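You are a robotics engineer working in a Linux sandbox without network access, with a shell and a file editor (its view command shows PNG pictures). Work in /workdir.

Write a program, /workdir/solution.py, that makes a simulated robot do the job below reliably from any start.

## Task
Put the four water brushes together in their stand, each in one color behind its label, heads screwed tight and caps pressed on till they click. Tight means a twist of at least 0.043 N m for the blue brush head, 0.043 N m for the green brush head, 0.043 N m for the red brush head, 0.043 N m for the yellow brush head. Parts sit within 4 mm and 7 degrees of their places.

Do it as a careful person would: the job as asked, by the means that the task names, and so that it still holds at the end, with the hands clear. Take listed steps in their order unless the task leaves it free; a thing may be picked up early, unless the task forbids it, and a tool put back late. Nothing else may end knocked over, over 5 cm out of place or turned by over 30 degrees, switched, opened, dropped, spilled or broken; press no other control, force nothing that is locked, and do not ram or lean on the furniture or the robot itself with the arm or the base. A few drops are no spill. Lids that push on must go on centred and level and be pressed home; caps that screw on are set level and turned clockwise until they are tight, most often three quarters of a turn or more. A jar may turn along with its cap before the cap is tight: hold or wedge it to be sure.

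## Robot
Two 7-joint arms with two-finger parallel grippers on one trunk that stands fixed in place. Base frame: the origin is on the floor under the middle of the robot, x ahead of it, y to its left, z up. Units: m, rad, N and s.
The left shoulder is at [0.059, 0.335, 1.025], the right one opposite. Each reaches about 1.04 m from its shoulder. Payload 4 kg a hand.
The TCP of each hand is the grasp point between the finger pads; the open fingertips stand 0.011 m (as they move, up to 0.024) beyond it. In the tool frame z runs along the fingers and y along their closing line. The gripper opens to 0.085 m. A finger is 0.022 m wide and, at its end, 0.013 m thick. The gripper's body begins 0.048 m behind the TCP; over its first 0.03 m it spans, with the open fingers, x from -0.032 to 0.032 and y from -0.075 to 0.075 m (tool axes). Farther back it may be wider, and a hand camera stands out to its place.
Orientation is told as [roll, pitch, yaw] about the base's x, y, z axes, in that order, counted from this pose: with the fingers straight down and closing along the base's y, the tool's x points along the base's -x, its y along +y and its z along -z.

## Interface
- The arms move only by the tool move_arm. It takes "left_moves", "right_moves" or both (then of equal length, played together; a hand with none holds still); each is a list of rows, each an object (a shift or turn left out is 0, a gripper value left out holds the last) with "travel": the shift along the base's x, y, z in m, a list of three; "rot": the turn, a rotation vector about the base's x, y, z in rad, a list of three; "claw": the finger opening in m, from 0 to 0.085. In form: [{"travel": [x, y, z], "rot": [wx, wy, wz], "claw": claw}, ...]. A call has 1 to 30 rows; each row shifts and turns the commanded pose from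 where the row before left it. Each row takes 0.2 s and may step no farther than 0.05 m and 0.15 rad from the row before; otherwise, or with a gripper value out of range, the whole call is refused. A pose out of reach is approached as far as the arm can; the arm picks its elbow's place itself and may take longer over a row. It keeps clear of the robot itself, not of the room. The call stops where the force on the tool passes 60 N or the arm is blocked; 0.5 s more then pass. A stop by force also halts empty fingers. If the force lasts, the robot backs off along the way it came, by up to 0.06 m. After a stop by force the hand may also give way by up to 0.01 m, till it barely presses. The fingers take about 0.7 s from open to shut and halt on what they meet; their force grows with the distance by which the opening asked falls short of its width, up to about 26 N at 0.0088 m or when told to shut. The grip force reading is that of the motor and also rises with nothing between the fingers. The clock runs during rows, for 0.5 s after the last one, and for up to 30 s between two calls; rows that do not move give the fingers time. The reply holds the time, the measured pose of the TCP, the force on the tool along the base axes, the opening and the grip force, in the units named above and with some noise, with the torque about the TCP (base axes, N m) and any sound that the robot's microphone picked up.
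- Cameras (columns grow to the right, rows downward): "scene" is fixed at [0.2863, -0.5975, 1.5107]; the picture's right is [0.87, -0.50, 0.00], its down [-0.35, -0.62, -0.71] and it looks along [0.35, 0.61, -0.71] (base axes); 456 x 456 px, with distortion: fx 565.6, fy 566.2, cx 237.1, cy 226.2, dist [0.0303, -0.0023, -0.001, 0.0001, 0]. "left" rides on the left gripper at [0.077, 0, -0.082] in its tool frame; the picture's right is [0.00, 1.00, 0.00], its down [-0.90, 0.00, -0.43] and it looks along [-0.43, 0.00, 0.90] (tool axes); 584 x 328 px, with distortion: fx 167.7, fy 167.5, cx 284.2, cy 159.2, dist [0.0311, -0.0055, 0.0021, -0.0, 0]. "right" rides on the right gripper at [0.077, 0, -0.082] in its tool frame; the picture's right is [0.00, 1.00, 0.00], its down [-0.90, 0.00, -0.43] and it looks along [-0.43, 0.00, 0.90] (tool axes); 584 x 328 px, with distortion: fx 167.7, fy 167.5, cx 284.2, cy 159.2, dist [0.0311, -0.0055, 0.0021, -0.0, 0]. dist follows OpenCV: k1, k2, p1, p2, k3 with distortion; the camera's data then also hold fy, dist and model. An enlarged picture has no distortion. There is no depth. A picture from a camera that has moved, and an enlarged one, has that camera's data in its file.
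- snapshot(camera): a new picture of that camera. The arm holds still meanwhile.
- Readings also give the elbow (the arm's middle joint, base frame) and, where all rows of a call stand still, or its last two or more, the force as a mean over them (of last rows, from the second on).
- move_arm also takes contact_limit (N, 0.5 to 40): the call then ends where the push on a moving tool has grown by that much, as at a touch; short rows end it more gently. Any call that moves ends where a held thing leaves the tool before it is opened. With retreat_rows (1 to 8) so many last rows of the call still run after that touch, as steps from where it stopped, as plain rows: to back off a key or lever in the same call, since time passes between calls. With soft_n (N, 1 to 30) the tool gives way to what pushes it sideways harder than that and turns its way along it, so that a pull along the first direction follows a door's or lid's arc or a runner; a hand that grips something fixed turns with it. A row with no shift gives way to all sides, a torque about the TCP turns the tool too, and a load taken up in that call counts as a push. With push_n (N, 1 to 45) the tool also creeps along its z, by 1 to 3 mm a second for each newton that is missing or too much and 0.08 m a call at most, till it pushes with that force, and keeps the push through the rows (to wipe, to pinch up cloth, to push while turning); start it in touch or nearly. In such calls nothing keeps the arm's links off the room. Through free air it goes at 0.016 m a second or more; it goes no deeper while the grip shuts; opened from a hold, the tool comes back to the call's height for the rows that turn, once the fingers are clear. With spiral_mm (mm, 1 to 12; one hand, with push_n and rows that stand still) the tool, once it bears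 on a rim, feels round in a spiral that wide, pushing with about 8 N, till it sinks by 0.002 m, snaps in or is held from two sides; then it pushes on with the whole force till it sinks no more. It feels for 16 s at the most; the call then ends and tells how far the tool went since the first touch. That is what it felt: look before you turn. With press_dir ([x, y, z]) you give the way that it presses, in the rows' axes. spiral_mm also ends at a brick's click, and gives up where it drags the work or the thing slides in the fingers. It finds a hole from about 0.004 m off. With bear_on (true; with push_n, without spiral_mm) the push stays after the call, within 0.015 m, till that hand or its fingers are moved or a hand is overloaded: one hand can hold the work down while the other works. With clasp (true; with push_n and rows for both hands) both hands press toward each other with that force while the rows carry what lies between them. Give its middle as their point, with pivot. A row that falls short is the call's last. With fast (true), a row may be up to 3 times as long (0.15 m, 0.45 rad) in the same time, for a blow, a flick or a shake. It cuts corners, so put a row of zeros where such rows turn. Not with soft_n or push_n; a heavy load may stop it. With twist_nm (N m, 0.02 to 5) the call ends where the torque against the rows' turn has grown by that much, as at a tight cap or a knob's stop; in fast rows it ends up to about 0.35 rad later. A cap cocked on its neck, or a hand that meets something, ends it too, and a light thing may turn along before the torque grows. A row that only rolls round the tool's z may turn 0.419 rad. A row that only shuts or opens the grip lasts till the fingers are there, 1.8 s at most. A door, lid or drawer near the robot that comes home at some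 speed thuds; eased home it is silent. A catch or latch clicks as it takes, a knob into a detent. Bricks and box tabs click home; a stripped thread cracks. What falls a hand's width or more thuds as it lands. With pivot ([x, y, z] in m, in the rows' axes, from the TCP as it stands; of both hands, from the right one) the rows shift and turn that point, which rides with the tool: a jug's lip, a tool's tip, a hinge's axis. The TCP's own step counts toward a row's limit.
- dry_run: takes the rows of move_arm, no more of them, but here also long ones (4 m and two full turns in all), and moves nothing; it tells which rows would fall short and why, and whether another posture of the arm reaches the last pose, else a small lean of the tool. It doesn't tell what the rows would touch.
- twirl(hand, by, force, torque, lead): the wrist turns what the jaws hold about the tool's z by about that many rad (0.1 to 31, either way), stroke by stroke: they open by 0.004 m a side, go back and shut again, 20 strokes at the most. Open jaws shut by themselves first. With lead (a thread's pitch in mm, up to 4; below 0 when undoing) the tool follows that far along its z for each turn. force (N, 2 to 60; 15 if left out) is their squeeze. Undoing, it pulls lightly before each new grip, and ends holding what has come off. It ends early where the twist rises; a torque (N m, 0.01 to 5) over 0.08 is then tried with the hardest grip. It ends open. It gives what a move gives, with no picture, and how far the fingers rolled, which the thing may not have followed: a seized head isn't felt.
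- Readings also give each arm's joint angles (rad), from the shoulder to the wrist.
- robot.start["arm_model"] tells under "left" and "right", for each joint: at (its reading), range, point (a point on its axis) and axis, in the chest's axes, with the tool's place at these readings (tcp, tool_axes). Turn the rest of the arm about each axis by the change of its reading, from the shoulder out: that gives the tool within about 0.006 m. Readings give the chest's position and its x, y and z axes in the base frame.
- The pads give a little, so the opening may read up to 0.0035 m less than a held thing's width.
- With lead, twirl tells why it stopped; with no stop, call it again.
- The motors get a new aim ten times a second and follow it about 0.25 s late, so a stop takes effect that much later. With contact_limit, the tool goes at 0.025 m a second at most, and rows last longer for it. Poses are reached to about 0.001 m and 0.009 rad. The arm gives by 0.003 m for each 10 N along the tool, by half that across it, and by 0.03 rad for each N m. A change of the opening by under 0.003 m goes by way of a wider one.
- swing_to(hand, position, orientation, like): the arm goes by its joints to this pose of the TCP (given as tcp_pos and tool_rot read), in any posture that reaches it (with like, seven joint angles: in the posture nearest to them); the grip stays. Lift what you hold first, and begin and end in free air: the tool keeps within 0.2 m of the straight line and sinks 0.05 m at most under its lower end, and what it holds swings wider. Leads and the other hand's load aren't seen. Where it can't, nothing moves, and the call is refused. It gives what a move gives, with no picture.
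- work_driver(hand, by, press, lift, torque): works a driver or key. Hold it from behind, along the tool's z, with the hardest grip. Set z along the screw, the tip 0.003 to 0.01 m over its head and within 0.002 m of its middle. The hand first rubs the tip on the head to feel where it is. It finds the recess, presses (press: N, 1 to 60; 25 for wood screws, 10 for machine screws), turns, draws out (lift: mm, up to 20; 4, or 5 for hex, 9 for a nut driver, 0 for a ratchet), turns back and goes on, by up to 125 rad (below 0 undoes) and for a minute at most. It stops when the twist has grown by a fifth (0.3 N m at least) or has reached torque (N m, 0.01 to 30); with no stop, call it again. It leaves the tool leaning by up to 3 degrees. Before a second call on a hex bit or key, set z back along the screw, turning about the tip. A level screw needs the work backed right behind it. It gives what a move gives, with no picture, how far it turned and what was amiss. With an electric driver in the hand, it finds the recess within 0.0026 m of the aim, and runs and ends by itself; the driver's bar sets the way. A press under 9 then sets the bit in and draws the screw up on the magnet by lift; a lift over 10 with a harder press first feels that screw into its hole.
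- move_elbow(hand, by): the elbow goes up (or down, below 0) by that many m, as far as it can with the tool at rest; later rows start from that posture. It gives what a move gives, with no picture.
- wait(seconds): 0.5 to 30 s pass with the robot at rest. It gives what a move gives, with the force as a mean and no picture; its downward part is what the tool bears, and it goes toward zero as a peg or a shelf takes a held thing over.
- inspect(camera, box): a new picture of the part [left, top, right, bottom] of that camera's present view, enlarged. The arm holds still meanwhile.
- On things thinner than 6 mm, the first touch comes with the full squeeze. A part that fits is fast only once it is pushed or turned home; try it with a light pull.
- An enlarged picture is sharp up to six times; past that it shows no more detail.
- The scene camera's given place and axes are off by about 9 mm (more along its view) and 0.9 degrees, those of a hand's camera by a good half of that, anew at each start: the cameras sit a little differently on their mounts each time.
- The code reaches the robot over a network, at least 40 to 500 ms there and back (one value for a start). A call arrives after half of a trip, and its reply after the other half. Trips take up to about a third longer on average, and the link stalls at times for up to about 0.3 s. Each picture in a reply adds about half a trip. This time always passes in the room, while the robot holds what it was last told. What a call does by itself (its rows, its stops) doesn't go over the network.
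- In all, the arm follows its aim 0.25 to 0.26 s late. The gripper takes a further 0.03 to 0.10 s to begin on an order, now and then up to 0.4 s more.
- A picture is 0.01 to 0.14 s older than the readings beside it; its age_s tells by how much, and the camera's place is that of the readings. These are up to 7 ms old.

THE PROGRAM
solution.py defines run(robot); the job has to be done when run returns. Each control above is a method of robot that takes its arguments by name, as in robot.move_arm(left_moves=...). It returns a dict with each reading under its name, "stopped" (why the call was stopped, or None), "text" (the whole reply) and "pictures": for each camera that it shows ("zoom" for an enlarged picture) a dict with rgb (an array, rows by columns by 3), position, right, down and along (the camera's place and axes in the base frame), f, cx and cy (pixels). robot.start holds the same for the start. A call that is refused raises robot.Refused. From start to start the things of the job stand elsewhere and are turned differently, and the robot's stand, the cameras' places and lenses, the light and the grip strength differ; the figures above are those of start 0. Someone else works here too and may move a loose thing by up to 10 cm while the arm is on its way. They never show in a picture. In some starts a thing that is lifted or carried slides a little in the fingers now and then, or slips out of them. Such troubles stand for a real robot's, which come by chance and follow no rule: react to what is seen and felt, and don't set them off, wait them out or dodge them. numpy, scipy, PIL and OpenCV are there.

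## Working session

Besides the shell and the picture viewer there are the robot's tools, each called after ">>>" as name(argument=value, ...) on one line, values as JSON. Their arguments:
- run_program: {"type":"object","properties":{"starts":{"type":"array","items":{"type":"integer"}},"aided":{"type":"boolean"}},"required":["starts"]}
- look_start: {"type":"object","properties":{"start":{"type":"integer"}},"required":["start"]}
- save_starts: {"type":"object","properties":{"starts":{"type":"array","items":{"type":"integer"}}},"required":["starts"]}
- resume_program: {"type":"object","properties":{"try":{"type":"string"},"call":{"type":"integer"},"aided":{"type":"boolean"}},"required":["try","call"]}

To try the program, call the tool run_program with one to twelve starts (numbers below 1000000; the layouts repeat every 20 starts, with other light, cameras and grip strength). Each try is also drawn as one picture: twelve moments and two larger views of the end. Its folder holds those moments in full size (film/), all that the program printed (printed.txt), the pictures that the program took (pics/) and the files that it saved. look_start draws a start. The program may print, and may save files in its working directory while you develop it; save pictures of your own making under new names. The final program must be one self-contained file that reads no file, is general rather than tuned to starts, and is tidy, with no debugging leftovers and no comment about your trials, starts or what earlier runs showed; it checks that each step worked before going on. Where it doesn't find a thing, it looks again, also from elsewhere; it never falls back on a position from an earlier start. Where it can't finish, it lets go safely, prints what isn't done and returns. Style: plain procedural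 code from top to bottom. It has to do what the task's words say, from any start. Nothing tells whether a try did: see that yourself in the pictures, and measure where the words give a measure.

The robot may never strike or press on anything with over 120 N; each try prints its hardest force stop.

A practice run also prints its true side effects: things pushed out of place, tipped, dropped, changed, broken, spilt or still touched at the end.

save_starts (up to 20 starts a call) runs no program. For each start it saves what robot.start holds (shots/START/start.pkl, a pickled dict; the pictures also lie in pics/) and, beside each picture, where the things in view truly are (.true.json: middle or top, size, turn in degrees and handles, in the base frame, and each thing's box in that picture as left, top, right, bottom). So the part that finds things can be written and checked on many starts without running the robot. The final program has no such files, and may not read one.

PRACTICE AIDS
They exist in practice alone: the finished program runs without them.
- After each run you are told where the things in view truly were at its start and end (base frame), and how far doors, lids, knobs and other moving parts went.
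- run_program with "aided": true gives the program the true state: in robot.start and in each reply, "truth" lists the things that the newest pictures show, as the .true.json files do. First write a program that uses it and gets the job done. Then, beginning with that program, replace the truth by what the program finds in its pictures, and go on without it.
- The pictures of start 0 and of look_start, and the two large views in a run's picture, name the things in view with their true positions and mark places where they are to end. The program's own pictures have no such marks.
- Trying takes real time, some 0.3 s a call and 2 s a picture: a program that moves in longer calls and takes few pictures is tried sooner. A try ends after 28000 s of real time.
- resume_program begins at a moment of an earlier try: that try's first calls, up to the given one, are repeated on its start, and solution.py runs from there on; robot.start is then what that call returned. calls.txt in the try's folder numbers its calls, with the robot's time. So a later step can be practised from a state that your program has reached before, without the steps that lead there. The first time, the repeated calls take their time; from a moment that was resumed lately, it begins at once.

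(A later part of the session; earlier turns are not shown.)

```bash
cd /workdir; sed -n 1,380p src/d_task.py
```

```text
# ---------------------------------------------------------------- finding the parts

def hand_near(point):
    return "left" if point[1] > SCENE["stand"][0][1] else "right"


def middle_of(part):
    return place(part["pose"], COLOUR_MIDDLE[part["kind"]] * UP)


def stands(pose):
    return pose[1][2, 2] > 0.5


def end_agreement(view, kind, colour, pose):
    """How well a picture shows what tells a part's ends apart: its neck, its ferrule or its ring."""
    pieces = body(kind) if kind == "cap" else body(kind, SHAFT[kind] + 2 * MM)[1:]
    return agreement(view, colour, pieces, pose, 1 if kind == "barrel" else 2)


def rank_of(views, kind, colour, pose):
    """How well the views show a part at this pose, and the same with extra weight on its ends."""
    score = np.mean([agreement(view, colour, body(kind), pose) for view in views])
    return score, score + 0.3 * np.mean([end_agreement(view, kind, colour, pose) for view in views])


def end_for_end(kind, pose):
    return compose(pose, (SHAFT[kind] * UP, turn(ACROSS, 180)))


def fit_part(views, kind, colour, pose, slope=0):
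    """Fits a standing or lying part, and sets it onto the table, a board or the stand if it is about that high.

    A lying part may be propped up at one end by about so many degrees.
    """
    pieces = body(kind)
    jobs = [(view, colour, pieces) for view in views]
    middle = place(pose, COLOUR_MIDDLE[kind] * UP)
    ray = unit(middle - eye(views[0])[0])
    spins = np.array([10 * UP, slope * np.cross(UP, pose[1][:, 2])]) * (not stands(pose))
    pose = fit_pose(jobs, pose, [3 * MM * AHEAD, 3 * MM * ACROSS, 15 * MM * ray], spins, 4 * MM, middle)
    foot = place(pose, pieces[0][1])[:, 2].min() - SCENE["table"]
    level = min((0, BOARD, RESTS if kind == "barrel" else 0, STAND_HEIGHT), key=lambda height: abs(height - foot))
    floats = abs(level - foot) > 4 * MM and foot > 0
    if not floats and not slope:
        pose = shifted(pose, ray * (level - foot) / ray[2])
        pose = fit_pose(jobs, pose, [MM * AHEAD, MM * ACROSS], spins[0] / 4, MM)
    if not floats:
        foot = BOARD if level == RESTS else level
    score, rank = np.subtract(rank_of(views, kind, colour, pose), 0.1 * (floats or slope > 0))
    return {"kind": kind, "colour": colour, "pose": pose, "floor": SCENE["table"] + foot, "score": score, "rank": rank}


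def fit_either_way(views, kind, colour, pose):
    """Fits a part; a lying one is also tried with its ends swapped and with one end propped up."""
    guesses = [(pose, 0)] if stands(pose) else itertools.product((pose, end_for_end(kind, pose)), (0, 10))
    return max((fit_part(views, kind, colour, *guess) for guess in guesses), key=lambda part: part["rank"])


def explain_patch(view, colour, middle, bearing, image):
    """The part, standing or lying, that explains a patch of colour best."""
    painted = view["paint"][colour] > 0.5
    rotations = [np.eye(3)] + [turn(UP, bearing + 90 + extra) @ turn(AHEAD, 90) for extra in range(0, 360, 30)]
    guesses = []
    for kind, rotation in itertools.product(KINDS[STACKED[colour]:], rotations):
        height = SCENE["table"] + BOARD + max(COLOUR_MIDDLE[kind] * rotation[2, 2], WIDTH[kind] / 2)
        point = on_level(view, project(view, middle), height)
        guesses.append((kind, (point - COLOUR_MIDDLE[kind] * rotation[:, 2], rotation)))

    def overlap(guess):
        covered = draw(view, body(guess[0]), guess[1]) == 1
        return (covered & painted).sum() / (covered | image).sum()

    likely = sorted(guesses, key=overlap)[-5:]
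    best = max((fit_part([view], kind, colour, pose) for kind, pose in likely), key=lambda part: part["rank"])
    return best if best["score"] > 0.6 else fit_either_way([view], best["kind"], colour, best["pose"])


def level_distance(a, b):
    return np.linalg.norm((a - b)[:2])


def spot_parts(view, centre, radius):
    """Replaces what is known of the loose parts around a point by what a picture shows there."""
    found, explained = [], np.zeros_like(view["glare"])
    for colour in COLOURS:
        taken = project(view, place(SCENE["stand"], [(SCENE["slots"][colour], y, MM) for y in (LABEL_Y, HOLE_Y)]))
        patches = blobs(view, colour, SCENE["table"] + 0.022, 3.5 * MM) if STACKED[colour] < 3 else []
        for middle, length, bearing, image in sorted(patches, key=lambda patch: -patch[3].sum()):
            if (level_distance(middle, centre) < radius + 0.012 and 0.012 < length < 0.13
                    and not mask_at(image, taken).any() and explained[image].mean() < 0.3):
                part = explain_patch(view, colour, middle, bearing, image)
                if part["score"] > 0.3:
                    found.append(part)
                    explained |= draw(view, body(part["kind"]), part["pose"]) % 3 > 0
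    LOOSE[:] = found + [part for part in LOOSE if level_distance(middle_of(part), centre) > radius
                        and all(level_distance(middle_of(part), middle_of(new)) > 0.018 for new in found)]
    return found


def likeliest(name, parts):
    """Those of the parts that have the wanted colour, first the ones that look most like the wanted kind."""
    kind, colour = name
    return sorted((part for part in parts if part["colour"] == colour),
                  key=lambda part: -part["score"] - 0.3 * (part["kind"] == kind) - (part["kind"] == kind == "barrel"))


def make_room(hand, point):
    if level_distance(tool_pose(OTHER[hand])[0], point) < 0.22:
        park(OTHER[hand])


def open_bearings(point, preferred):
    """Bearings to look at a point of the table from; those that lead across the stand come last."""
    def across(bearing):
        return (abs(place(inverse(SCENE["stand"]), point + 0.035 * direction(bearing))[:2]) < STAND_HALF + 0.005).all()

    return sorted(range(0, 360, 12), key=lambda bearing: (across(bearing), abs(wrap(bearing - preferred))))[:8]


def survey(hand, point, bearing=180):
    """Looks over the table around a point and gives the parts that show there."""
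    point = np.array([*point[:2], SCENE["table"] + BOARD])
    make_room(hand, point)
    rim = np.array([direction(angle) for angle in range(0, 360, 45)])
    if not look(hand, [point, point, *point + 0.1 * rim], open_bearings(point, bearing), 50, 0.29):
        return []
    return spot_parts(picture(hand, [*point + 0.17 * rim, *point + 0.14 * rim + 0.05 * UP], 0.0), point, 0.18)


def examine(name, point, attempt):
    """Looks closely around a point; gives the hand, its view and the wanted part if that is there."""
    either = abs(point[1] - SCENE["stand"][0][1]) < 0.15
    hand = OTHER[hand_near(point)] if either and attempt % 3 == 2 else hand_near(point)
    make_room(hand, point)
    bearings = open_bearings(point, 180 + 50 * wrap(attempt, 3))
    if not look(hand, [point, point, *point + 0.035 * CORNERS], bearings, 50, 0.18):
        return None
    for guess in likeliest(name, spot_parts(picture(hand, [point], 0.095), point, 0.08)):
        view = picture(hand, [middle_of(guess)], LENGTH[name[0]] / 2 + 0.025)
        for part in likeliest(name, spot_parts(view, middle_of(guess), 0.02)):
            if part["kind"] == name[0] and part["score"] > 0.55:
                return hand, view, part
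    return None


def find_part(name, attempt):
    """Looks for a loose part where it was last seen, then around there, then all over the table."""
    known = [middle_of(part) for part in likeliest(name, LOOSE)[:1]]
    offsets = [(-0.04, 0, 0), (0.075, 0, 0)]
    offsets += [(x, side * y, 0) for x, y in ((0, 0.3), (0.2, 0.34), (0, 0.52)) for side in (-1, 1)]
    elsewhere = sorted(SCENE["stand"][0] + offsets, key=lambda point: sum(level_distance(point, k) for k in known))
    if known and (found := examine(name, known[0], attempt)):
        return found
    examined = []
    for point in known + elsewhere if SCENE["missed"].count(name) < 4 else ():
        for guess in likeliest(name, survey(hand_near(point), point, 180 + 40 * wrap(attempt, 3)))[:3]:
            if all(level_distance(middle_of(guess), old) > 0.02 for old in examined):
                examined.append(middle_of(guess))
                if found := examine(name, middle_of(guess), attempt):
                    return found
    SCENE["missed"].append(name)
    raise Setback("it is not to be seen")


# ---------------------------------------------------------------- choosing a grip and picking up

def holding(kind, yaw, tilt):
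    """The tool's pose in the frame of a part that it holds with the lower end free."""
    rotation = attitude(yaw, tilt)
    tool = (-rotation @ PADS, rotation)
    return shifted(tool, (FREE_END[kind] - lowest(tool, hand_boxes(WIDTH[kind])[:2])) * UP)


def tool_for(point, grip, yaw):
    """The tool's pose in which the part in it is upright with its bottom at the point."""
    rotation = turn(UP, yaw - yaw_of(grip[1].T)) @ grip[1].T
    return point - rotation @ grip[0], rotation


def is_steep(grip):
    """Whether the tool leans so far from the part's axis that it cannot work round it."""
    return grip[1][2, 2] > -0.75


def crowding(hand, tool):
    """The angle by which the wrist is off the direction that leaves most room for the other hand."""
    return abs(wrap(azimuth(wrist_of(tool) - tool[0]) - 180 + 60 * SIDE[hand]))


def yaws_at_stand(hand, kind, colour, grip, spare=0):
    """The yaws in which the hand can put a part into its place: a clockwise run to screw in, or else the best one.

    So many degrees of each joint, and so many millimetres around the hand, are kept spare.
    """
    boxes, balls = hand_boxes(WIDTH[kind] + GAP), obstacles(colour)
    row = azimuth(SCENE["stand"][1][:, 0])
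    runs = [[]]
    for yaw in row + np.arange(450, -270, -180 if kind == "barrel" else -10):
        before, home, over = (tool_for(socket(colour, SEAT[kind] + height)[0], grip, angle)
                              for angle, height in ((yaw + 10 * (kind != "barrel"), 0), (yaw, 0), (yaw, WITHDRAWAL)))
        room = min(clearance(home, boxes, balls), lowest(home, boxes) - SCENE["table"] - 9 * MM)
        if room > (3 + spare) * MM and in_reach(hand, before, home, over, spare=spare):
            runs[-1].append(yaw)
        elif runs[-1]:
            runs.append([])
    if is_steep(grip) or kind == "barrel":
        inner = [yaw for run in runs for yaw in (run if kind == "barrel" else run[1:-1])]
        return sorted(inner, key=lambda yaw: round(crowding(hand, tool_for(0 * UP, grip, yaw))))[:1]
    run = max(runs, key=len)
    spare = max(0, len(run) - 20 if kind == "head" else len(run) - 1)
    return run[spare // 2:len(run) - (spare + 1) // 2]


def placing_cost(hand, kind, colour, tilt):
    """How awkward it is to put a part into its place with this tilt of the tool."""
    grip = inverse(holding(kind, 90, tilt))
    yaws = yaws_at_stand(hand, kind, colour, grip, spare=2)
    if not yaws:
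        return np.inf
    tool = tool_for(socket(colour, SEAT[kind])[0], grip, yaws[0])
    cost = abs(tilt) / 25 + max(0, 25 - posture(hand, tool)[4]) / 15
    if kind != "barrel" and is_steep(grip):
        return cost + 5 + crowding(hand, tool) / 40
    return cost + (min(20 / len(yaws), 5) if kind == "head" else 0)


def peg_risk(view, part, tool):
    """From 0 to 1: how much it looks as if a peg stood where the fingers go."""
    if part["kind"] == "barrel" or lowest(tool, hand_boxes(0.03)) > part["floor"] + 0.016:
        return 0.0
    tips = place(tool, 0.02 * UP)
    ground = (np.array([*tips[:2], part["floor"]]), turn(UP, yaw_of(tool[1])))
    spots = [[(x, side * y, z) for z in (0.004, 0.007, 0.01)]
             for x in np.linspace(-0.013, 0.013, 11) for y in np.linspace(0.008, 0.03, 9) for side in (-1, 1)]
    suspect = np.where(draw(view, body(part["kind"]), part["pose"]) % 3 > 0, 0.2, view["wood"])
    return mask_at(suspect, project(view, place(ground, spots)).reshape(-1, 2)).reshape(-1, 3).min(axis=1).max()


def square_grips(hand, part):
    """Tool poses with the jaws square to a part as (cost, tool); makeshift ones only serve to lay it elsewhere."""
    kind, standing = part["kind"], stands(part["pose"])
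    boxes = hand_boxes(WIDTH[kind])
    for tilt in TILTS + [120, -120, 135, -135]:
        yaws = [yaw for yaw in (range(0, 360, 10) if standing and kind != "barrel" else (90, 270))
                if (part["pose"][1] @ attitude(yaw, tilt))[2, 2] < -0.65]
        placing = placing_cost(hand, kind, part["colour"], tilt) if yaws and tilt in TILTS else np.inf
        for yaw in yaws:
            rotation = attitude(yaw, tilt)
            choices = [(min(placing, MAKESHIFT - 1), holding(kind, yaw, tilt))] if placing < np.inf else []
            for share in () if standing else np.linspace(-0.1, 1.1, 9):
                cost = MAKESHIFT + 2 * abs(share - 0.5) + abs(abs(tilt) - 90) / 45
                choices.append((cost, (share * SHAFT[kind] * UP - rotation @ PADS, rotation)))
            for cost, tool in choices:
                tool = compose(part["pose"], tool)
                tool = shifted(tool, max(0, part["floor"] + 1.5 * MM - lowest(tool, boxes[:2])) * UP)
                if lowest(tool, boxes[4:]) > part["floor"] + 0.014:
                    yield cost, tool


def choose_grip(hand, part, view=None, tried=()):
    """The part with the best way to pick it up, or None. Jaws that come askew turn a lying part square."""
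    kind, balls, now = part["kind"], obstacles(part), posture(hand, tool_pose(hand))
    skews = (0,) if stands(part["pose"]) else (0, 20, -20) if kind == "head" else (0, 20, -20, 40, -40)
    least, best = np.inf, None
    for awkwardness, square in sorted(square_grips(hand, part), key=lambda grip: grip[0]):
        pads = place(square, PADS)
        for skew in skews:
            tool = (pads + turn(UP, skew) @ (square[0] - pads), turn(UP, skew) @ square[1])
            cost = max(awkwardness, MAKESHIFT * (abs(skew) > 20)) + abs(skew) / 8
            if cost > least or not in_reach(hand, tool, shifted(tool, WITHDRAWAL * UP)):
                continue
            opening = WIDTH[kind] + GAP + (abs(skew) / 40) ** 2 * 18 * MM
            room, joints = clearance(tool, hand_boxes(opening), balls), posture(hand, tool)
            likeness = sum(max(0, 1 - np.linalg.norm(pads - place(old, PADS)) / 0.02)
                           * (tool[1][:, 1] @ old[1][:, 1]) ** 2 for old in tried)
            pegs = peg_risk(view, part, tool) if view else 0
            cost += ((max(0, 0.008 - room) / 0.003) ** 2 + 12 * likeness + 6 * pegs
                     + max(0, 25 - joints[4]) / 15 + abs(joints - now).max() / 300)
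            if room > -0.004 and cost < least:
                least, best = cost, dict(part, tool=tool, opening=opening, grip=compose(inverse(square), part["pose"]),
                                         makeshift=awkwardness >= MAKESHIFT or abs(skew) > 20,
                                         easy=awkwardness < MAKESHIFT and skew == 0 and room > 0.008)
    return best


def hover_over(hand, tool, opening):
    set_opening(hand, opening)
    if not travel(hand, shifted(tool, WITHDRAWAL * UP)):
        raise Setback(f"the {hand} hand finds no way to it")


def close_on(hand, part):
    """Comes down around a part and shuts the fingers; if they are stopped just short, the grip is a makeshift."""
    kind, tool = part["kind"], part["tool"]
    if move_to(hand, shifted(tool, MM * UP), 0.01, may_stop=True, contact_limit=4)["stopped"]:
        short = tool_pose(hand)[0][2] - tool[0][2] + 0.5 * MM
        part.update(grip=shifted(part["grip"], -short * tool[1][2]), makeshift=part["makeshift"] or short > 3 * MM)
        tool = shifted(tool, short * UP)
    if lowest(tool, hand_boxes(WIDTH[kind])[:2]) < middle_of(part)[2] + 2.5 * MM:
        settle(hand, tool, 0.7 * MM)
        set_opening(hand, 0.0)
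        if THICKNESS[kind] - 4 * MM < READINGS[hand + "_width"] < WIDTH[kind] + 2 * MM:
            LOAD[hand] = part
            return
    let_go(hand, part["opening"])
    raise Setback("the fingers did not get hold of it")


def let_go(hand, opening):
    set_opening(hand, opening)
    move_by(hand, WITHDRAWAL * UP, 0.02)


def approach(hand, part, view):
    """Hovers over the best grip on a part; the look from there may correct the part's pose and so the grip."""
    tried = SCENE["tried grips"]
    for _ in range(3):
        chosen = choose_grip(hand, part, view, tried)
        if chosen is None:
            raise Setback(f"the {hand} hand finds no grip on it")
        SCENE["tried grips"] = tried + [chosen["tool"]]
        if arm_clearance(hand, chosen["tool"], bulk(hand), other_arm(hand)) < 0.04:
            park(OTHER[hand])
        hover_over(hand, chosen["tool"], chosen["opening"])
        from_above = picture(hand, [middle_of(part)], LENGTH[part["kind"]] / 2 + 0.01)
        if colour_share(from_above, [(part["colour"], body(part["kind"]))], part["pose"]) < 0.35:
            raise Setback("it has been moved")
        part.update(fit_either_way([view, from_above], part["kind"], part["colour"], part["pose"]))
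        if np.linalg.norm(part["pose"][0] - chosen["pose"][0]) < 2.5 * MM:
            return chosen
    raise Setback("it is not to be made out")


def fetch(name, attempt):
    """Finds a loose part and lifts it; tells with which hand."""
    hand, view, part = find_part(name, attempt)
    held = approach(hand, part, view)
    close_on(hand, held)
    if READINGS[hand + "_width"] < WIDTH[held["kind"]] - 3 * MM:
        # A barrel that lay on its narrow side is laid down aslant, so that it tips onto its broad side.
        held.update(grip=compose(held["grip"], (0 * UP, turn(UP, 30))), makeshift=True)
    LOOSE[:] = [other for other in LOOSE if other is not part]
    SCENE["tried grips"] = []
    move_by(hand, 0.03 * UP, 0.01)
    return hand


def free_spots(hand):
    """Where the part in a hand can rest on that hand's board or before the stand, as (part, tool).

    First come the spots away from the pegs and rests that the parts were found on, with an easy grip.
    """
    part, boxes, balls = LOAD[hand], bulk(hand), np.vstack([obstacles(), other_arm(hand)])
    offsets = sorted(itertools.product(np.linspace(-0.075, 0.075, 7), repeat=2), key=lambda offset: np.hypot(*offset))
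    spots = [(*SCENE[hand + " board"][:2] + offset, SCENE["table"] + BOARD) for offset in offsets]
    spots += [(*SCENE["stand"][0][:2] + (-0.1, aside), SCENE["table"]) for aside in (0, 0.05, -0.05)]
    for choosy, spot in itertools.product((True, False), np.array(spots)):
        for yaw in sorted(range(-180, 180, 30), key=abs):
            rotation = turn(UP, yaw) @ part["pose"][1]
            pose = (spot - rotation[:, 2] * LENGTH[part["kind"]] / 2, rotation)
            pose = shifted(pose, (spot[2] - place(pose, body(part["kind"])[0][1])[:, 2].min()) * UP)
            tool, laid = compose(pose, inverse(part["grip"])), loose_part(part, pose, spot[2])
            if (in_reach(hand, tool, shifted(tool, WITHDRAWAL * UP)) and arm_clearance(hand, tool, boxes, balls) > 0.012
                    and (not choosy or clearance(tool, boxes[-1:], SCENE["first places"]) > 0.012
                         and (regrip := choose_grip(hand, laid)) and regrip["easy"])):
                yield laid, shifted(tool, max(0, spot[2] - lowest(tool, boxes[:-1])) * UP)
                break


def put_down(hand):
    """Sets the part in a hand down on a free spot; it goes on to the next if it feels something under it."""
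    spots = ((laid, tool) for laid, tool in itertools.islice(free_spots(hand), 20)
             if travel(hand, shifted(tool, 0.03 * UP)))
    for count, (laid, tool) in enumerate(spots):
        move_to(hand, shifted(tool, -2 * MM * UP), 0.005, may_stop=True, contact_limit=3)
        if tool_pose(hand)[0][2] < tool[0][2] + 4 * MM or count == 4:
            LOOSE.append(laid)
```

```bash
cd /workdir; sed -n 380,740p src/d_task.py
```

```text
            LOOSE.append(laid)
            let_go(hand, WIDTH[laid["kind"]] + GAP)
            return
    raise Setback(f"the {hand} hand finds no place to put it down")


# ---------------------------------------------------------------- watching the stand

def locate(views, kind, colour):
    """The pose of a part in the stand, and how well the views show it; of a barrel, the upper half is used."""
    pieces = body(kind, LENGTH[kind] / 2 * (kind == "barrel"))
    jobs = [(view, colour, pieces) for view in views]
    poses = [fit_pose(jobs, socket(colour, SEAT[kind] + height), np.diag([0.7, 0.7, 2]) * MM, np.eye(3)[:2], 3 * MM,
                      socket(colour)[0]) for height in (0, 7 * MM, 14 * MM)]
    return max(((pose, np.mean([agreement(view, colour, pieces, pose) for view in views])) for pose in poses),
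               key=lambda fitted: fitted[1])


def height_in_stand(view, kind, colour):
    """How far a part is over its seat; not a number if it does not show."""
    pose, score = locate([view], kind, colour)
    return pose[0][2] - socket(colour, SEAT[kind])[0][2] if score > 0.45 else np.nan


def count_parts(view, colour):
    most = min([KINDS.index(part["kind"]) for part in LOAD.values() if part and part["colour"] == colour] + [3])
    return next((count for count in range(most, 0, -1) if locate([view], KINDS[count - 1], colour)[1] > 0.45), 0)


def stack_points(colour, kind):
    """Where a part is held over its place, what it goes onto, its top, and the ends of the labels near it."""
    heights = (MOUTH[kind] + HOVER, max(SEAT[kind] - 0.01, MOUTH["barrel"] + HOVER),
               max(MOUTH[kind] + HOVER + 0.025, SEAT[kind] + LENGTH[kind]))
    slots = [slot for slot in SLOTS if abs(slot - SCENE["slots"][colour]) < 0.07]
    labels = place(SCENE["stand"], [(slot + end, LABEL_Y, 0) for slot in slots for end in (-LABEL[0], LABEL[0])])
    return [*(socket(colour, height)[0] for height in heights), *labels]


def check_stack(hand, colour, aside=0):
    """Looks at a colour's hole from the front and counts its parts; a surprise needs a second look to be believed."""
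    counts = [STACKED[colour]]
    for extra in (0, 25, -25, 12, -12):
        points = stack_points(colour, KINDS[min(STACKED[colour], 2)])
        bearings = 180 - SIDE[hand] * (25 - extra) + aside + np.array([0, 12, -12, 24, -24, 40, -40])
        if not look(hand, points, bearings, 26, 0.19):
            continue
        view = picture(hand, points, 0.01)
        if not fit_stand([view], 6 * MM):
            find_stand(hand)
            continue
        counts.append(count_parts(view, colour))
        if counts[-1] in counts[:-1]:
            STACKED[colour] = counts[-1]
            DONE.difference_update((kind, colour) for kind in KINDS[counts[-1]:])
            return view
    raise Setback("the stand is not to be made out")


def watch(hand, kind, colour, grip, yaws, attempt):
    """Brings the other hand's camera to where it sees a part between this hand's fingers."""
    watcher, off_jaws = OTHER[hand], 30 if kind == "head" else 0
    bearings = sorted(180 - SIDE[watcher] * np.arange(25, 110, 10),
                      key=lambda bearing: abs(abs(wrap(bearing - yaws[0] - 90, 180)) - off_jaws))
    reserved = [tool_for(socket(colour, height)[0], grip, yaw) for yaw in yaws[::3] + yaws[-1:]
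                for height in (MOUTH[kind] + HOVER, SEAT[kind], SEAT[kind] + WITHDRAWAL)]
    elevation = 16 if kind == "barrel" else 11
    if not look(watcher, stack_points(colour, kind), np.roll(bearings, -2 * attempt), elevation, 0.19, reserved):
        raise Setback(f"the {watcher} camera finds no place to watch from")


def watch_picture(hand, kind, colour):
    return picture(OTHER[hand], stack_points(colour, kind), 0.014)


# ---------------------------------------------------------------- putting a part in its place

def fit_held(views, kind, colour, pose, tool):
    """Fits a part that may have slid and tipped between the pads."""
    return fit_pose([(view, colour, body(kind)) for view in views], pose, (tool[1] * [3, 0.2, 3]).T * MM,
                    6 * tool[1][:, 1], 5 * MM, place(tool, PADS))


def measure_grip(hand, side_view):
    """Finds how the part lies between the pads, from the side and from the hand itself.

    A barrel would also go into its hole neck first, so its ends are checked again.
    """
    part, tool = LOAD[hand], tool_pose(hand)
    kind, colour, pose = part["kind"], part["colour"], compose(tool, part["grip"])
    views = [side_view, picture(hand, place(pose, [0 * UP, SHAFT[kind] * UP]), 0.016)]
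    pose = fit_held(views, kind, colour, pose, tool)
    score, rank = rank_of(views, kind, colour, pose)
    if kind == "barrel":
        swapped = fit_held(views, kind, colour, end_for_end(kind, pose), tool)
        if rank_of(views, kind, colour, swapped)[1] > max(rank + 0.03, 0.3):
            part.update(grip=compose(inverse(tool), swapped), pose=end_for_end(kind, part["pose"]), makeshift=True)
            raise Setback("it is held by the wrong end")
    if score < 0.3:
        raise Setback("it is not to be made out between the fingers")
    part["grip"] = compose(inverse(tool), pose)


def aim(hand, first_view, attempt):
    """Brings the part in the hand just over its place; gives the yaws to work in."""
    part = LOAD[hand]
    kind, colour, first_attempt = part["kind"], part["colour"], part.setdefault("held since", attempt)
    for _ in range(3):
        yaws = yaws_at_stand(hand, kind, colour, part["grip"])
        if part["makeshift"] or not yaws or attempt > first_attempt + 2:
            put_down(hand)
            raise Setback("it was laid down for a better grip")
        watch(hand, kind, colour, part["grip"], yaws, attempt)
        if not travel(hand, tool_for(socket(colour, MOUTH[kind] + HOVER)[0], part["grip"], yaws[0])):
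            raise Setback(f"the {hand} hand finds no way to the stand")
        views = [first_view, watch_picture(hand, kind, colour)]
        if not fit_stand(views, 2 * MM) and kind == "barrel":
            raise Setback("the stand has shifted")
        expected = place(tool_pose(hand), part["grip"][0])
        measure_grip(hand, views[1])
        if np.linalg.norm(place(tool_pose(hand), part["grip"][0]) - expected) < 3 * MM:
            break
    mouth = socket(colour, MOUTH[kind])[0]
    if kind != "barrel":
        below = KINDS[KINDS.index(kind) - 1]
        pose, score = locate(views, below, colour)
        if score < 0.4:
            raise Setback(f"the {below} is not to be made out")
        mouth = place(pose, (MOUTH[kind] - SEAT[below]) * UP)
    move_to(hand, tool_for(mouth + 3 * MM * UP, part["grip"], yaws[0]), 0.01, may_stop=True, contact_limit=4)
    settle(hand, tool_for(mouth + 2 * MM * UP, part["grip"], yaws[0]), 0.55 * MM)
    return yaws


def held_bottom(hand):
    return place(tool_pose(hand), LOAD[hand]["grip"][0])


def press(hand, force, rows, **options):
    return play(hand, [{}] * rows, may_stop=True, push_n=force, press_dir=[0, 0, -1], **options)


def enter(hand):
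    """Lowers the part in the hand until it is caught in its place, or else lifts it again."""
    kind, colour = LOAD[hand]["kind"], LOAD[hand]["colour"]
    mouth = socket(colour, MOUTH[kind])[0]

    def caught():
        return mouth[2] - held_bottom(hand)[2] > CAUGHT[kind]

    if kind != "head":
        move_by(hand, (SEAT[kind] - MOUTH[kind] + 4 * MM) * UP, 0.004, may_stop=True, contact_limit=4)
    if not caught():
        press(hand, 4, 10)
    if not caught():
        press(hand, 8, 2, spiral_mm=3)
    if not caught():
        sunk = tool_pose(hand)
        move_by(hand, (mouth[2] + HOVER - held_bottom(hand)[2]) * UP, 0.005)
        # A head that takes its barrel along is on the thread after all.
        if not (kind == "head" and height_in_stand(watch_picture(hand, kind, colour), "barrel", colour) > HOVER / 2):
            raise Setback("it did not go into its place")
        move_to(hand, sunk, 0.004, may_stop=True, contact_limit=4)


def take_hold(hand, kind, colour, first_view, attempt):
    """Grips a part that is in its place but not yet home; gives the yaws to work in."""
    tilt = min(TILTS, key=lambda tilt: placing_cost(hand, kind, colour, tilt))
    grip = inverse(holding(kind, 90, tilt))
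    yaws = yaws_at_stand(hand, kind, colour, grip)
    if not yaws:
        raise Setback(f"the {hand} hand does not reach it")
    watch(hand, kind, colour, grip, yaws, attempt)
    views = [first_view, watch_picture(hand, kind, colour)]
    fit_stand(views, 2 * MM)
    pose = locate(views, kind, colour)[0]
    part = {"kind": kind, "colour": colour, "pose": pose, "grip": grip, "makeshift": False,
            "tool": tool_for(pose[0], grip, yaws[0]), "opening": WIDTH[kind] + GAP}
    hover_over(hand, part["tool"], part["opening"])
    close_on(hand, part)
    return yaws


def swivel(hand, centre, degrees, step, **options):
    """Turns the tool about the vertical through a point; tells whether that was stopped."""
    count = int(abs(degrees) / step) + 1
    rows = [{"rot": [0, 0, np.radians(degrees) / count]}] * count
    return play(hand, rows, may_stop=True, pivot=(centre - tool_pose(hand)[0]).tolist(), **options)["stopped"]


def twist(hand, centre, count):
    """The mean torque on the tool about the vertical through a point."""
    replies = [call("wait", seconds=0.5) for _ in range(count)]
    arm = tool_pose(hand)[0] - centre
    return np.mean([reply[hand + "_wrist_torque"][2] + np.cross(arm, reply[hand + "_mean force"])[2]
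                    for reply in replies])


def snug(hand):
    """Turns the head on in small steps, then the whole brush square again; gives the torque that was reached."""
    centre = held_bottom(hand)
    for _ in range(12):
        if (torque := twist(hand, centre, 2)) > 2.3 * TIGHT and (torque := twist(hand, centre, 5)) > 2.1 * TIGHT:
            break
        swivel(hand, centre, -2, 3)
    else:
        torque = twist(hand, centre, 6)
    swivel(hand, centre, PLAY + 1 + np.clip(torque, 0, 0.18) / SPRING, 3)
    return torque


def screw(hand, yaws):
    """Turns the head clockwise, stroke by stroke, until it is tight; one that jams high up is turned back."""
    part, stroke = LOAD[hand], yaws[0] - yaws[-1]
    axis, seat = held_bottom(hand), socket(part["colour"], SEAT["head"])[0][2]
    if stroke < 30:
        raise Setback("it needs another grip to be turned")
    for _ in range(int(2000 / stroke) + 1):
        stopped = swivel(hand, held_bottom(hand), -stroke, 8.4, twist_nm=2 * TIGHT, push_n=2.5, press_dir=[0, 0, -1])
        axis[2] = max(held_bottom(hand)[2], seat)
        if not stopped:
            set_opening(hand, WIDTH["head"] + GAP)
        elif axis[2] < seat + 2.5 * MM:
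            torque = snug(hand)
            set_opening(hand, WIDTH["head"] + GAP)
            if torque - twist(hand, axis, 6) > 1.6 * TIGHT:
                return
        swivel(hand, axis, (yaws[0] - yaw_of(tool_pose(hand)[1]) + 90) % 360 - 90, 22, fast=True)
        settle(hand, tool_for(axis, part["grip"], yaws[0]), 0.8 * MM)
        set_opening(hand, 0.0)
        LOAD[hand] = part
    raise Setback("it does not get tight")


def press_home(hand):
    """Presses a cap on until it clicks, or a barrel to the floor of its hole; one that stays high is drawn out."""
    kind, colour = LOAD[hand]["kind"], LOAD[hand]["colour"]
    for force in (5, 6, 6, 7) if kind == "barrel" else (7, 12, 18):
        heard = press(hand, force, 7)["text"]
        height = held_bottom(hand)[2] - socket(colour, SEAT[kind])[0][2]
        if "snap" in heard or "click" in heard or kind == "barrel" and height < 3 * MM:
            return
    if kind == "barrel":
        move_by(hand, (MOUTH[kind] + HOVER - height) * UP, 0.005)
        STACKED[colour] = 0
    if height > MM:
        raise Setback("it does not go home")


def check_home(hand, kind, colour):
    """Looks whether a part that was let go stays in its place."""
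    view = watch_picture(hand, kind, colour)
    fit_stand([view], 3 * MM)
    if not (height_in_stand(view, kind, colour) < 6 * MM
            or height_in_stand(check_stack(hand, colour), kind, colour) < 6 * MM):
        raise Setback("it does not look home")


def mount(kind, colour, attempt):
    """Puts a part into its place, fastens it, and looks whether it is home."""
    name, level = (kind, colour), KINDS.index(kind)
    points = [middle_of(part) for part in likeliest(name, LOOSE)] + [socket(colour)[0]]
    hand = next((side for side in SIDE if LOAD[side]), hand_near(points[0]))
    view = check_stack(OTHER[hand] if LOAD[hand] else hand, colour, 15 * wrap(attempt, 3))
    if STACKED[colour] < level:
        raise Setback("the part under it is missing")
    if STACKED[colour] == level:
        hand = hand if LOAD[hand] else fetch(name, attempt)
        yaws = aim(hand, view, attempt)
        enter(hand)
        STACKED[colour] += 1
    else:
        yaws = take_hold(hand, kind, colour, view, attempt)
    try:
        if kind == "head":
            screw(hand, yaws)
        else:
            press_home(hand)
    finally:
        if STACKED[colour] > level:
            let_go(hand, WIDTH[kind] + GAP)
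    check_home(hand, kind, colour)
    DONE.add(name)


# ---------------------------------------------------------------- the whole job

def begin(robot):
    ROBOT["link"] = robot
    READINGS.update(robot.start)
    SCENE.update({"table": USUAL_TABLE, "tried grips": [], "missed": []})
    STACKED.update(dict.fromkeys(COLOURS, 0))
    for hand in SIDE:
        shoulder = robot.start["arm_model"][hand]["point"][1]
        ROBOT[hand + " shoulder"] = robot.start["chest position"] + shoulder @ np.array(robot.start["chest axes"])
        MOUNT[hand], LOAD[hand] = np.zeros(7), None


def get_bearings():
    """Finds the stand, calibrates both cameras on its labels and looks over the parts on either side."""
    for hand in SIDE:
        set_opening(hand, WIDTH["barrel"] + GAP)
    park("right")
    find_stand("left")
    for hand in SIDE:
        calibrate(hand)
        point = SCENE["stand"][0] + 0.3 * SIDE[hand] * ACROSS
        SCENE[hand + " board"] = np.mean([point] + [middle_of(part) for part in survey(hand, point)], axis=0)
    SCENE["leaflet"] = leaflet_at((SCENE["left board"] + SCENE["right board"]) / 2 + 0.135 * AHEAD)
    SCENE["first places"] = obstacles()


def complete(kind, colour):
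    """Tries to get one part home, and leaves the hands empty."""
    below = [(lower, colour) for lower in KINDS[:KINDS.index(kind)]]
    for attempt in range(10):
        if (kind, colour) not in DONE and DONE.issuperset(below):
            try:
                mount(kind, colour, attempt)
            except (Setback, ROBOT["link"].Refused) as setback:
                print(f"{colour} {kind}: {setback}")
    for hand in SIDE:
        if LOAD[hand] is not None:
            put_down(hand)


def assemble():
    """Mounts all parts, the farthest hole first, looks the brushes over, and makes up once for what is missing."""
    order = sorted(COLOURS, key=lambda colour: -socket(colour)[0][1])
    for _ in range(2):
        for kind in KINDS:
            for colour in reversed(order) if kind == "barrel" else order:
                complete(kind, colour)
        for colour in reversed(order):
            check_stack("right", colour)
        if len(DONE) == len(KINDS) * len(COLOURS):
            return


def clear_away(hand):
    """Puts down what a hand still holds and takes it out of the way."""
    if LOAD[hand] is not None:
        put_down(hand)
    park(hand)


def run(robot):
    begin(robot)
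    try:
        get_bearings()
        assemble()
    except (Setback, robot.Refused) as setback:
        print(f"Stopping: {setback}")
    for hand in SIDE:
        try:
            clear_away(hand)
        except (Setback, robot.Refused) as setback:
            print(f"The {hand} hand stays where it is: {setback}")
    missing = [f"{colour} {kind}" for kind in KINDS for colour in COLOURS if (kind, colour) not in DONE]
    print("Not done: " + ", ".join(missing) if missing else "All four brushes are together.")
```

```bash
cd /workdir; cat mk.sh; cat ed.py; wc -l mock.py; grep -n "prop\|flip" mock.py; cat src/dev.py
```

```text
#!/bin/bash
# mk.sh "starts" [options] : mock runs, two at a time
cd /workdir; export OMP_NUM_THREADS=1 OPENBLAS_NUM_THREADS=1
S="$1"; shift
echo $S | tr ' ' '\n' | xargs -P 2 -I{} sh -c "python mock.py {} $* > v/m{}.txt 2>&1"
for s in $S; do tail -n ${N:-12} v/m$s.txt | cut -c1-200; done
a='/workdir/src/a_base.py'; b='/workdir/src/b_motion.py'; c='/workdir/src/c_vision.py'; d='/workdir/src/d_task.py'; dev='/workdir/src/dev.py'; mock='/workdir/mock.py'
def sub(path, old, new, count=1):
    s=open(path).read()
    assert old in s, (path, old[:60])
    open(path,'w').write(s.replace(old,new,count))
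def cut(path, start, end, new):
    s=open(path).read(); i=s.index(start); j=s.index(end,i) if end else len(s)
    open(path,'w').write(s[:i]+new+s[j:])
def _where(path,old):
    if old in open(path).read(): return path
    hits=[p for p in (a,b,c,d) if old in open(p).read()]
    assert len(hits)==1,(hits,old[:70]); return hits[0]
_sub,_cut=sub,cut
def sub(path,old,new,count=1): _sub(_where(path,old),old,new,count)
def cut(path,start,end,new): _cut(_where(path,start),start,end,new)
198 mock.py
5:start=int(sys.argv[1]); OPT=dict(slip=0,move=0,slide=0,seed=0,stand=0,prop=0,flip=0); OPT.update({a.split('=')[0]:float(a.split('=')[1]) for a in sys.argv[2:]})
183:    if k=='barrel' and OPT['prop']:
184:        mid=S.place(q['pose'],.045*UP); R=S.turn(UP,rng.uniform(-40,40)+180*rng.integers(2))@S.turn(S.AHEAD,90+OPT['prop']*rng.choice([-1,1]))
186:if OPT['flip']:
193:if OPT['prop'] or OPT['flip']:


# ======================= dev harness (not in the final program)
import pickle, time, traceback, copy, os
np.set_printoptions(precision=4,suppress=True,linewidth=220)
TRUTH={}; DEV={'n':0,'calls':0}; LOG=open('log.txt','w')
_print=print
def print(*a,**k):
    _print('[%6.1f]'%READINGS.get('time',0),*a,**k); _print('[%6.1f]'%READINGS.get('time',0),'>>',*a,file=LOG,flush=True)
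def log(*a): _print('[%6.1f]'%READINGS.get('time',0),*a,file=LOG,flush=True)
_call=call
def call(control,**kw):
    DEV['calls']+=1
    try: r=_call(control,**kw)
    except Exception as e: log(DEV['calls'],control,'RAISED',repr(e),READINGS.get('stopped'),np.degrees(kw.get('like',0)).round()); raise
    for t in r.get('truth',[]) or []: TRUTH[t['name']]=t
    h='left' if 'left_moves' in kw else 'right' if 'right_moves' in kw else kw.get('hand') or kw.get('camera') or DEV.get('h','right')
    DEV['h']=h
    extra=[l for l in r.get('text','').split('\n') if not l.startswith(('left_','right_','chest','time','stopped in')) and 'joints allow' not in l]
    opts={k:(np.round(v,4).tolist() if k=='pivot' else v) for k,v in kw.items() if not k.endswith('_moves') and k not in('hand','position','orientation','like','press_dir')}
    who=[f.name for f in traceback.extract_stack()[:-1] if f.name not in('call','play','move_to','move_by','<genexpr>','<listcomp>','g')][-2:]
    if control in('dry_run','inspect'):
        if control=='inspect' or 'fall short' in r['text']: log(DEV['calls'],control,who,h,opts,str(extra)[:400] if control=='dry_run' else '')
    else:
        p,R=tool_pose(h)
        log(DEV['calls'],control,who,h,len(kw.get(h+'_moves',[])),opts,'p',p,'yaw %.0f tilt %.0f'%(yaw_of(R),np.degrees(np.arcsin(-R[2,0]))),'F',r[h+'_wrist_force'],'M',r[h+'_wrist_torque'],'w',r[h+'_width'],'j',np.round(r[h+'_joint angles'],1).tolist(),('STOP '+r['stopped'][:150]) if r['stopped'] else '',str(extra)[:300] if extra else '')
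    return r
_make_view=make_view
def make_view(hand,shot,hands):
    v=_make_view(hand,shot,hands); DEV['n']+=1; v['id']=DEV['n']
    who=[f.name for f in traceback.extract_stack()[:-1] if f.name not in('picture','watch_picture','<genexpr>','<listcomp>','g')][-1]
    name='v%03d_%s_%s'%(DEV['n'],who,hand); log('   VIEW',name,'skew',_mm(v['told'][0]-shot['position']))
    d=dict(hand=hand,shot={k:x for k,x in shot.items() if k!='rgb'},hands=hands,truth=dict(TRUTH),tools={h:tool_pose(h) for h in SIDE},
           state=dict(MOUNT=MOUNT,SCENE=SCENE,LOOSE=LOOSE,STACKED=STACKED,LOAD=LOAD,DONE=DONE),time=READINGS['time'],calls=DEV['calls'])
    pickle.dump(d,open(name+'.pkl','wb')); cv2.imwrite(name+'.png',shot['rgb'][...,::-1])
    return v
def _hook(name,after):
    f=globals()[name]
    def g(*a,**k):
        t=time.process_time(); r=f(*a,**k)
        try: log('   #',name,'(%.1fs)'%(time.process_time()-t),after(r,*a,**k))
        except Exception as e: log('   # hook error',name,repr(e))
        return r
    g.__name__=name; globals()[name]=g
def _mm(v): return (1000*np.asarray(v)).round(1).tolist()
def _tru(kind,colour):
    t=TRUTH.get(f'{colour} brush {kind}'); return t and (t['centre'],t['foot_top_z'],t['tilt'],t['yaw'])
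def _lean(p): return np.degrees(p[1][:2,2]).round(1).tolist()
def _parts(r,view,centre,radius):
    return 'r %.3f'%radius+''.join('\n        %s %s mid %s axis %s floor %.1f score %.2f true %s'%(p['kind'],p['colour'],_mm(place(p['pose'],LENGTH[p['kind']]/2*UP)),p['pose'][1][:,2].round(2).tolist(),1000*(p['floor']-SCENE['table']),p['score'],_tru(p['kind'],p['colour'])) for p in r)
_hook('spot_parts',_parts)
_hook('fit_stand',lambda r,views,reach:(bool(r),[round(float(stand_agreement(v,SCENE["stand"])),2) for v in views],_mm(SCENE['stand'][0]),round(float(azimuth(SCENE['stand'][1][:,0])),2),TRUTH.get('water brush stand',{}).get('centre'),TRUTH.get('water brush stand',{}).get('yaw')))
_hook('calibrate',lambda r,h:(h,_mm(MOUNT[h]),_mm(SCENE['stand'][0]),round(float(azimuth(SCENE['stand'][1][:,0])),2),list(SCENE['slots'])))
_hook('locate',lambda r,views,kind,colour:(kind,colour,len(views),'rel',_mm(place(inverse(socket(colour,SEAT[kind])),place(r[0],(.03*UP if kind=='barrel' else 0*UP)))-(.03*UP if kind=='barrel' else 0)),'lean',_lean(r[0]),'score %.2f'%r[1]))
_hook('choose_grip',lambda r,h,part,view=None,tried=():(h,'tried',len(tried),r and (_mm(place(r['tool'],PADS)),'yaw',round(yaw_of(r['tool'][1])),'tilt',round(np.degrees(np.arcsin(-r['tool'][1][2,0]))),'at',_mm(place(inverse(r['grip']),PADS)[2]),'open',_mm(r['opening']),'makeshift',bool(r['makeshift']),'peg',view and float(peg_risk(view,part,r['tool'])),'room',_mm(clearance(r['tool'],hand_boxes(r['opening']),obstacles(part))))))
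_hook('colour_share',lambda r,view,bodies,pose:(len(bodies),round(float(r),2)))
_hook('fit_either_way',lambda r,views,kind,colour,pose:('shift',_mm(r['pose'][0]-pose[0]),_parts([r],0,0,0)[16:]))
_hook('put_down',lambda r,h:_parts(LOOSE[-1:],0,0,0)[16:])
_pic=picture
def picture(*a):
    DEV['last']=_pic(*a); return DEV['last']
_mg=measure_grip
def measure_grip(hand,view):
    part=LOAD[hand]; g=part['grip']
    try: _mg(hand,view)
    finally:
        n=part['grip']; pose=compose(tool_pose(hand),n)
        log('   # measure_grip',part['kind'],part['colour'],'shift',_mm(n[0]-g[0]),'turn %.1f'%np.degrees(rotvec(n[1]@g[1].T)[1]),'score %.2f %.2f'%tuple(agreement(v,part['colour'],body(part['kind']),pose) for v in (view,DEV['last'])),'bottom',_mm(pose[0]),'true',_tru(part['kind'],part['colour']))
def _rel(h): return _mm(held_bottom(h)-socket(LOAD[h]['colour'],MOUTH[LOAD[h]['kind']])[0])
_hook('aim',lambda r,h,v,n:('mouth',0,'bottom-mouth',_rel(h),'yaws',round(r[0]),round(r[-1])))
_hook('enter',lambda r,h:_rel(h))
_hook('press',lambda r,h,*a,**k:_mm(held_bottom(h)-socket(LOAD[h]['colour'],SEAT[LOAD[h]['kind']])[0]))
_hook('swivel',lambda r,h,*a,**k:LOAD[h] and _mm(held_bottom(h)-socket(LOAD[h]['colour'],SEAT['head'])[0]))
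_hook('twist',lambda r,h,c,n:(round(r,3),n))
_mount=mount
class Abort(BaseException): pass
def mount(kind,colour,attempt):
    if attempt>=DEV.get('limit',99): raise Abort('too many setbacks')
    log('=== MOUNT',kind,colour,attempt); _mount(kind,colour,attempt); log('=== OK',kind,colour,_tru(kind,colour))
_run=run
def run(robot):
    for t in robot.start.get('truth',[]) or []: TRUTH[t['name']]=t
    try: _run(robot)
    except Abort as e: print('ABORT',e)
    finally: log('cpu',time.process_time())
DEV['limit']=99
```

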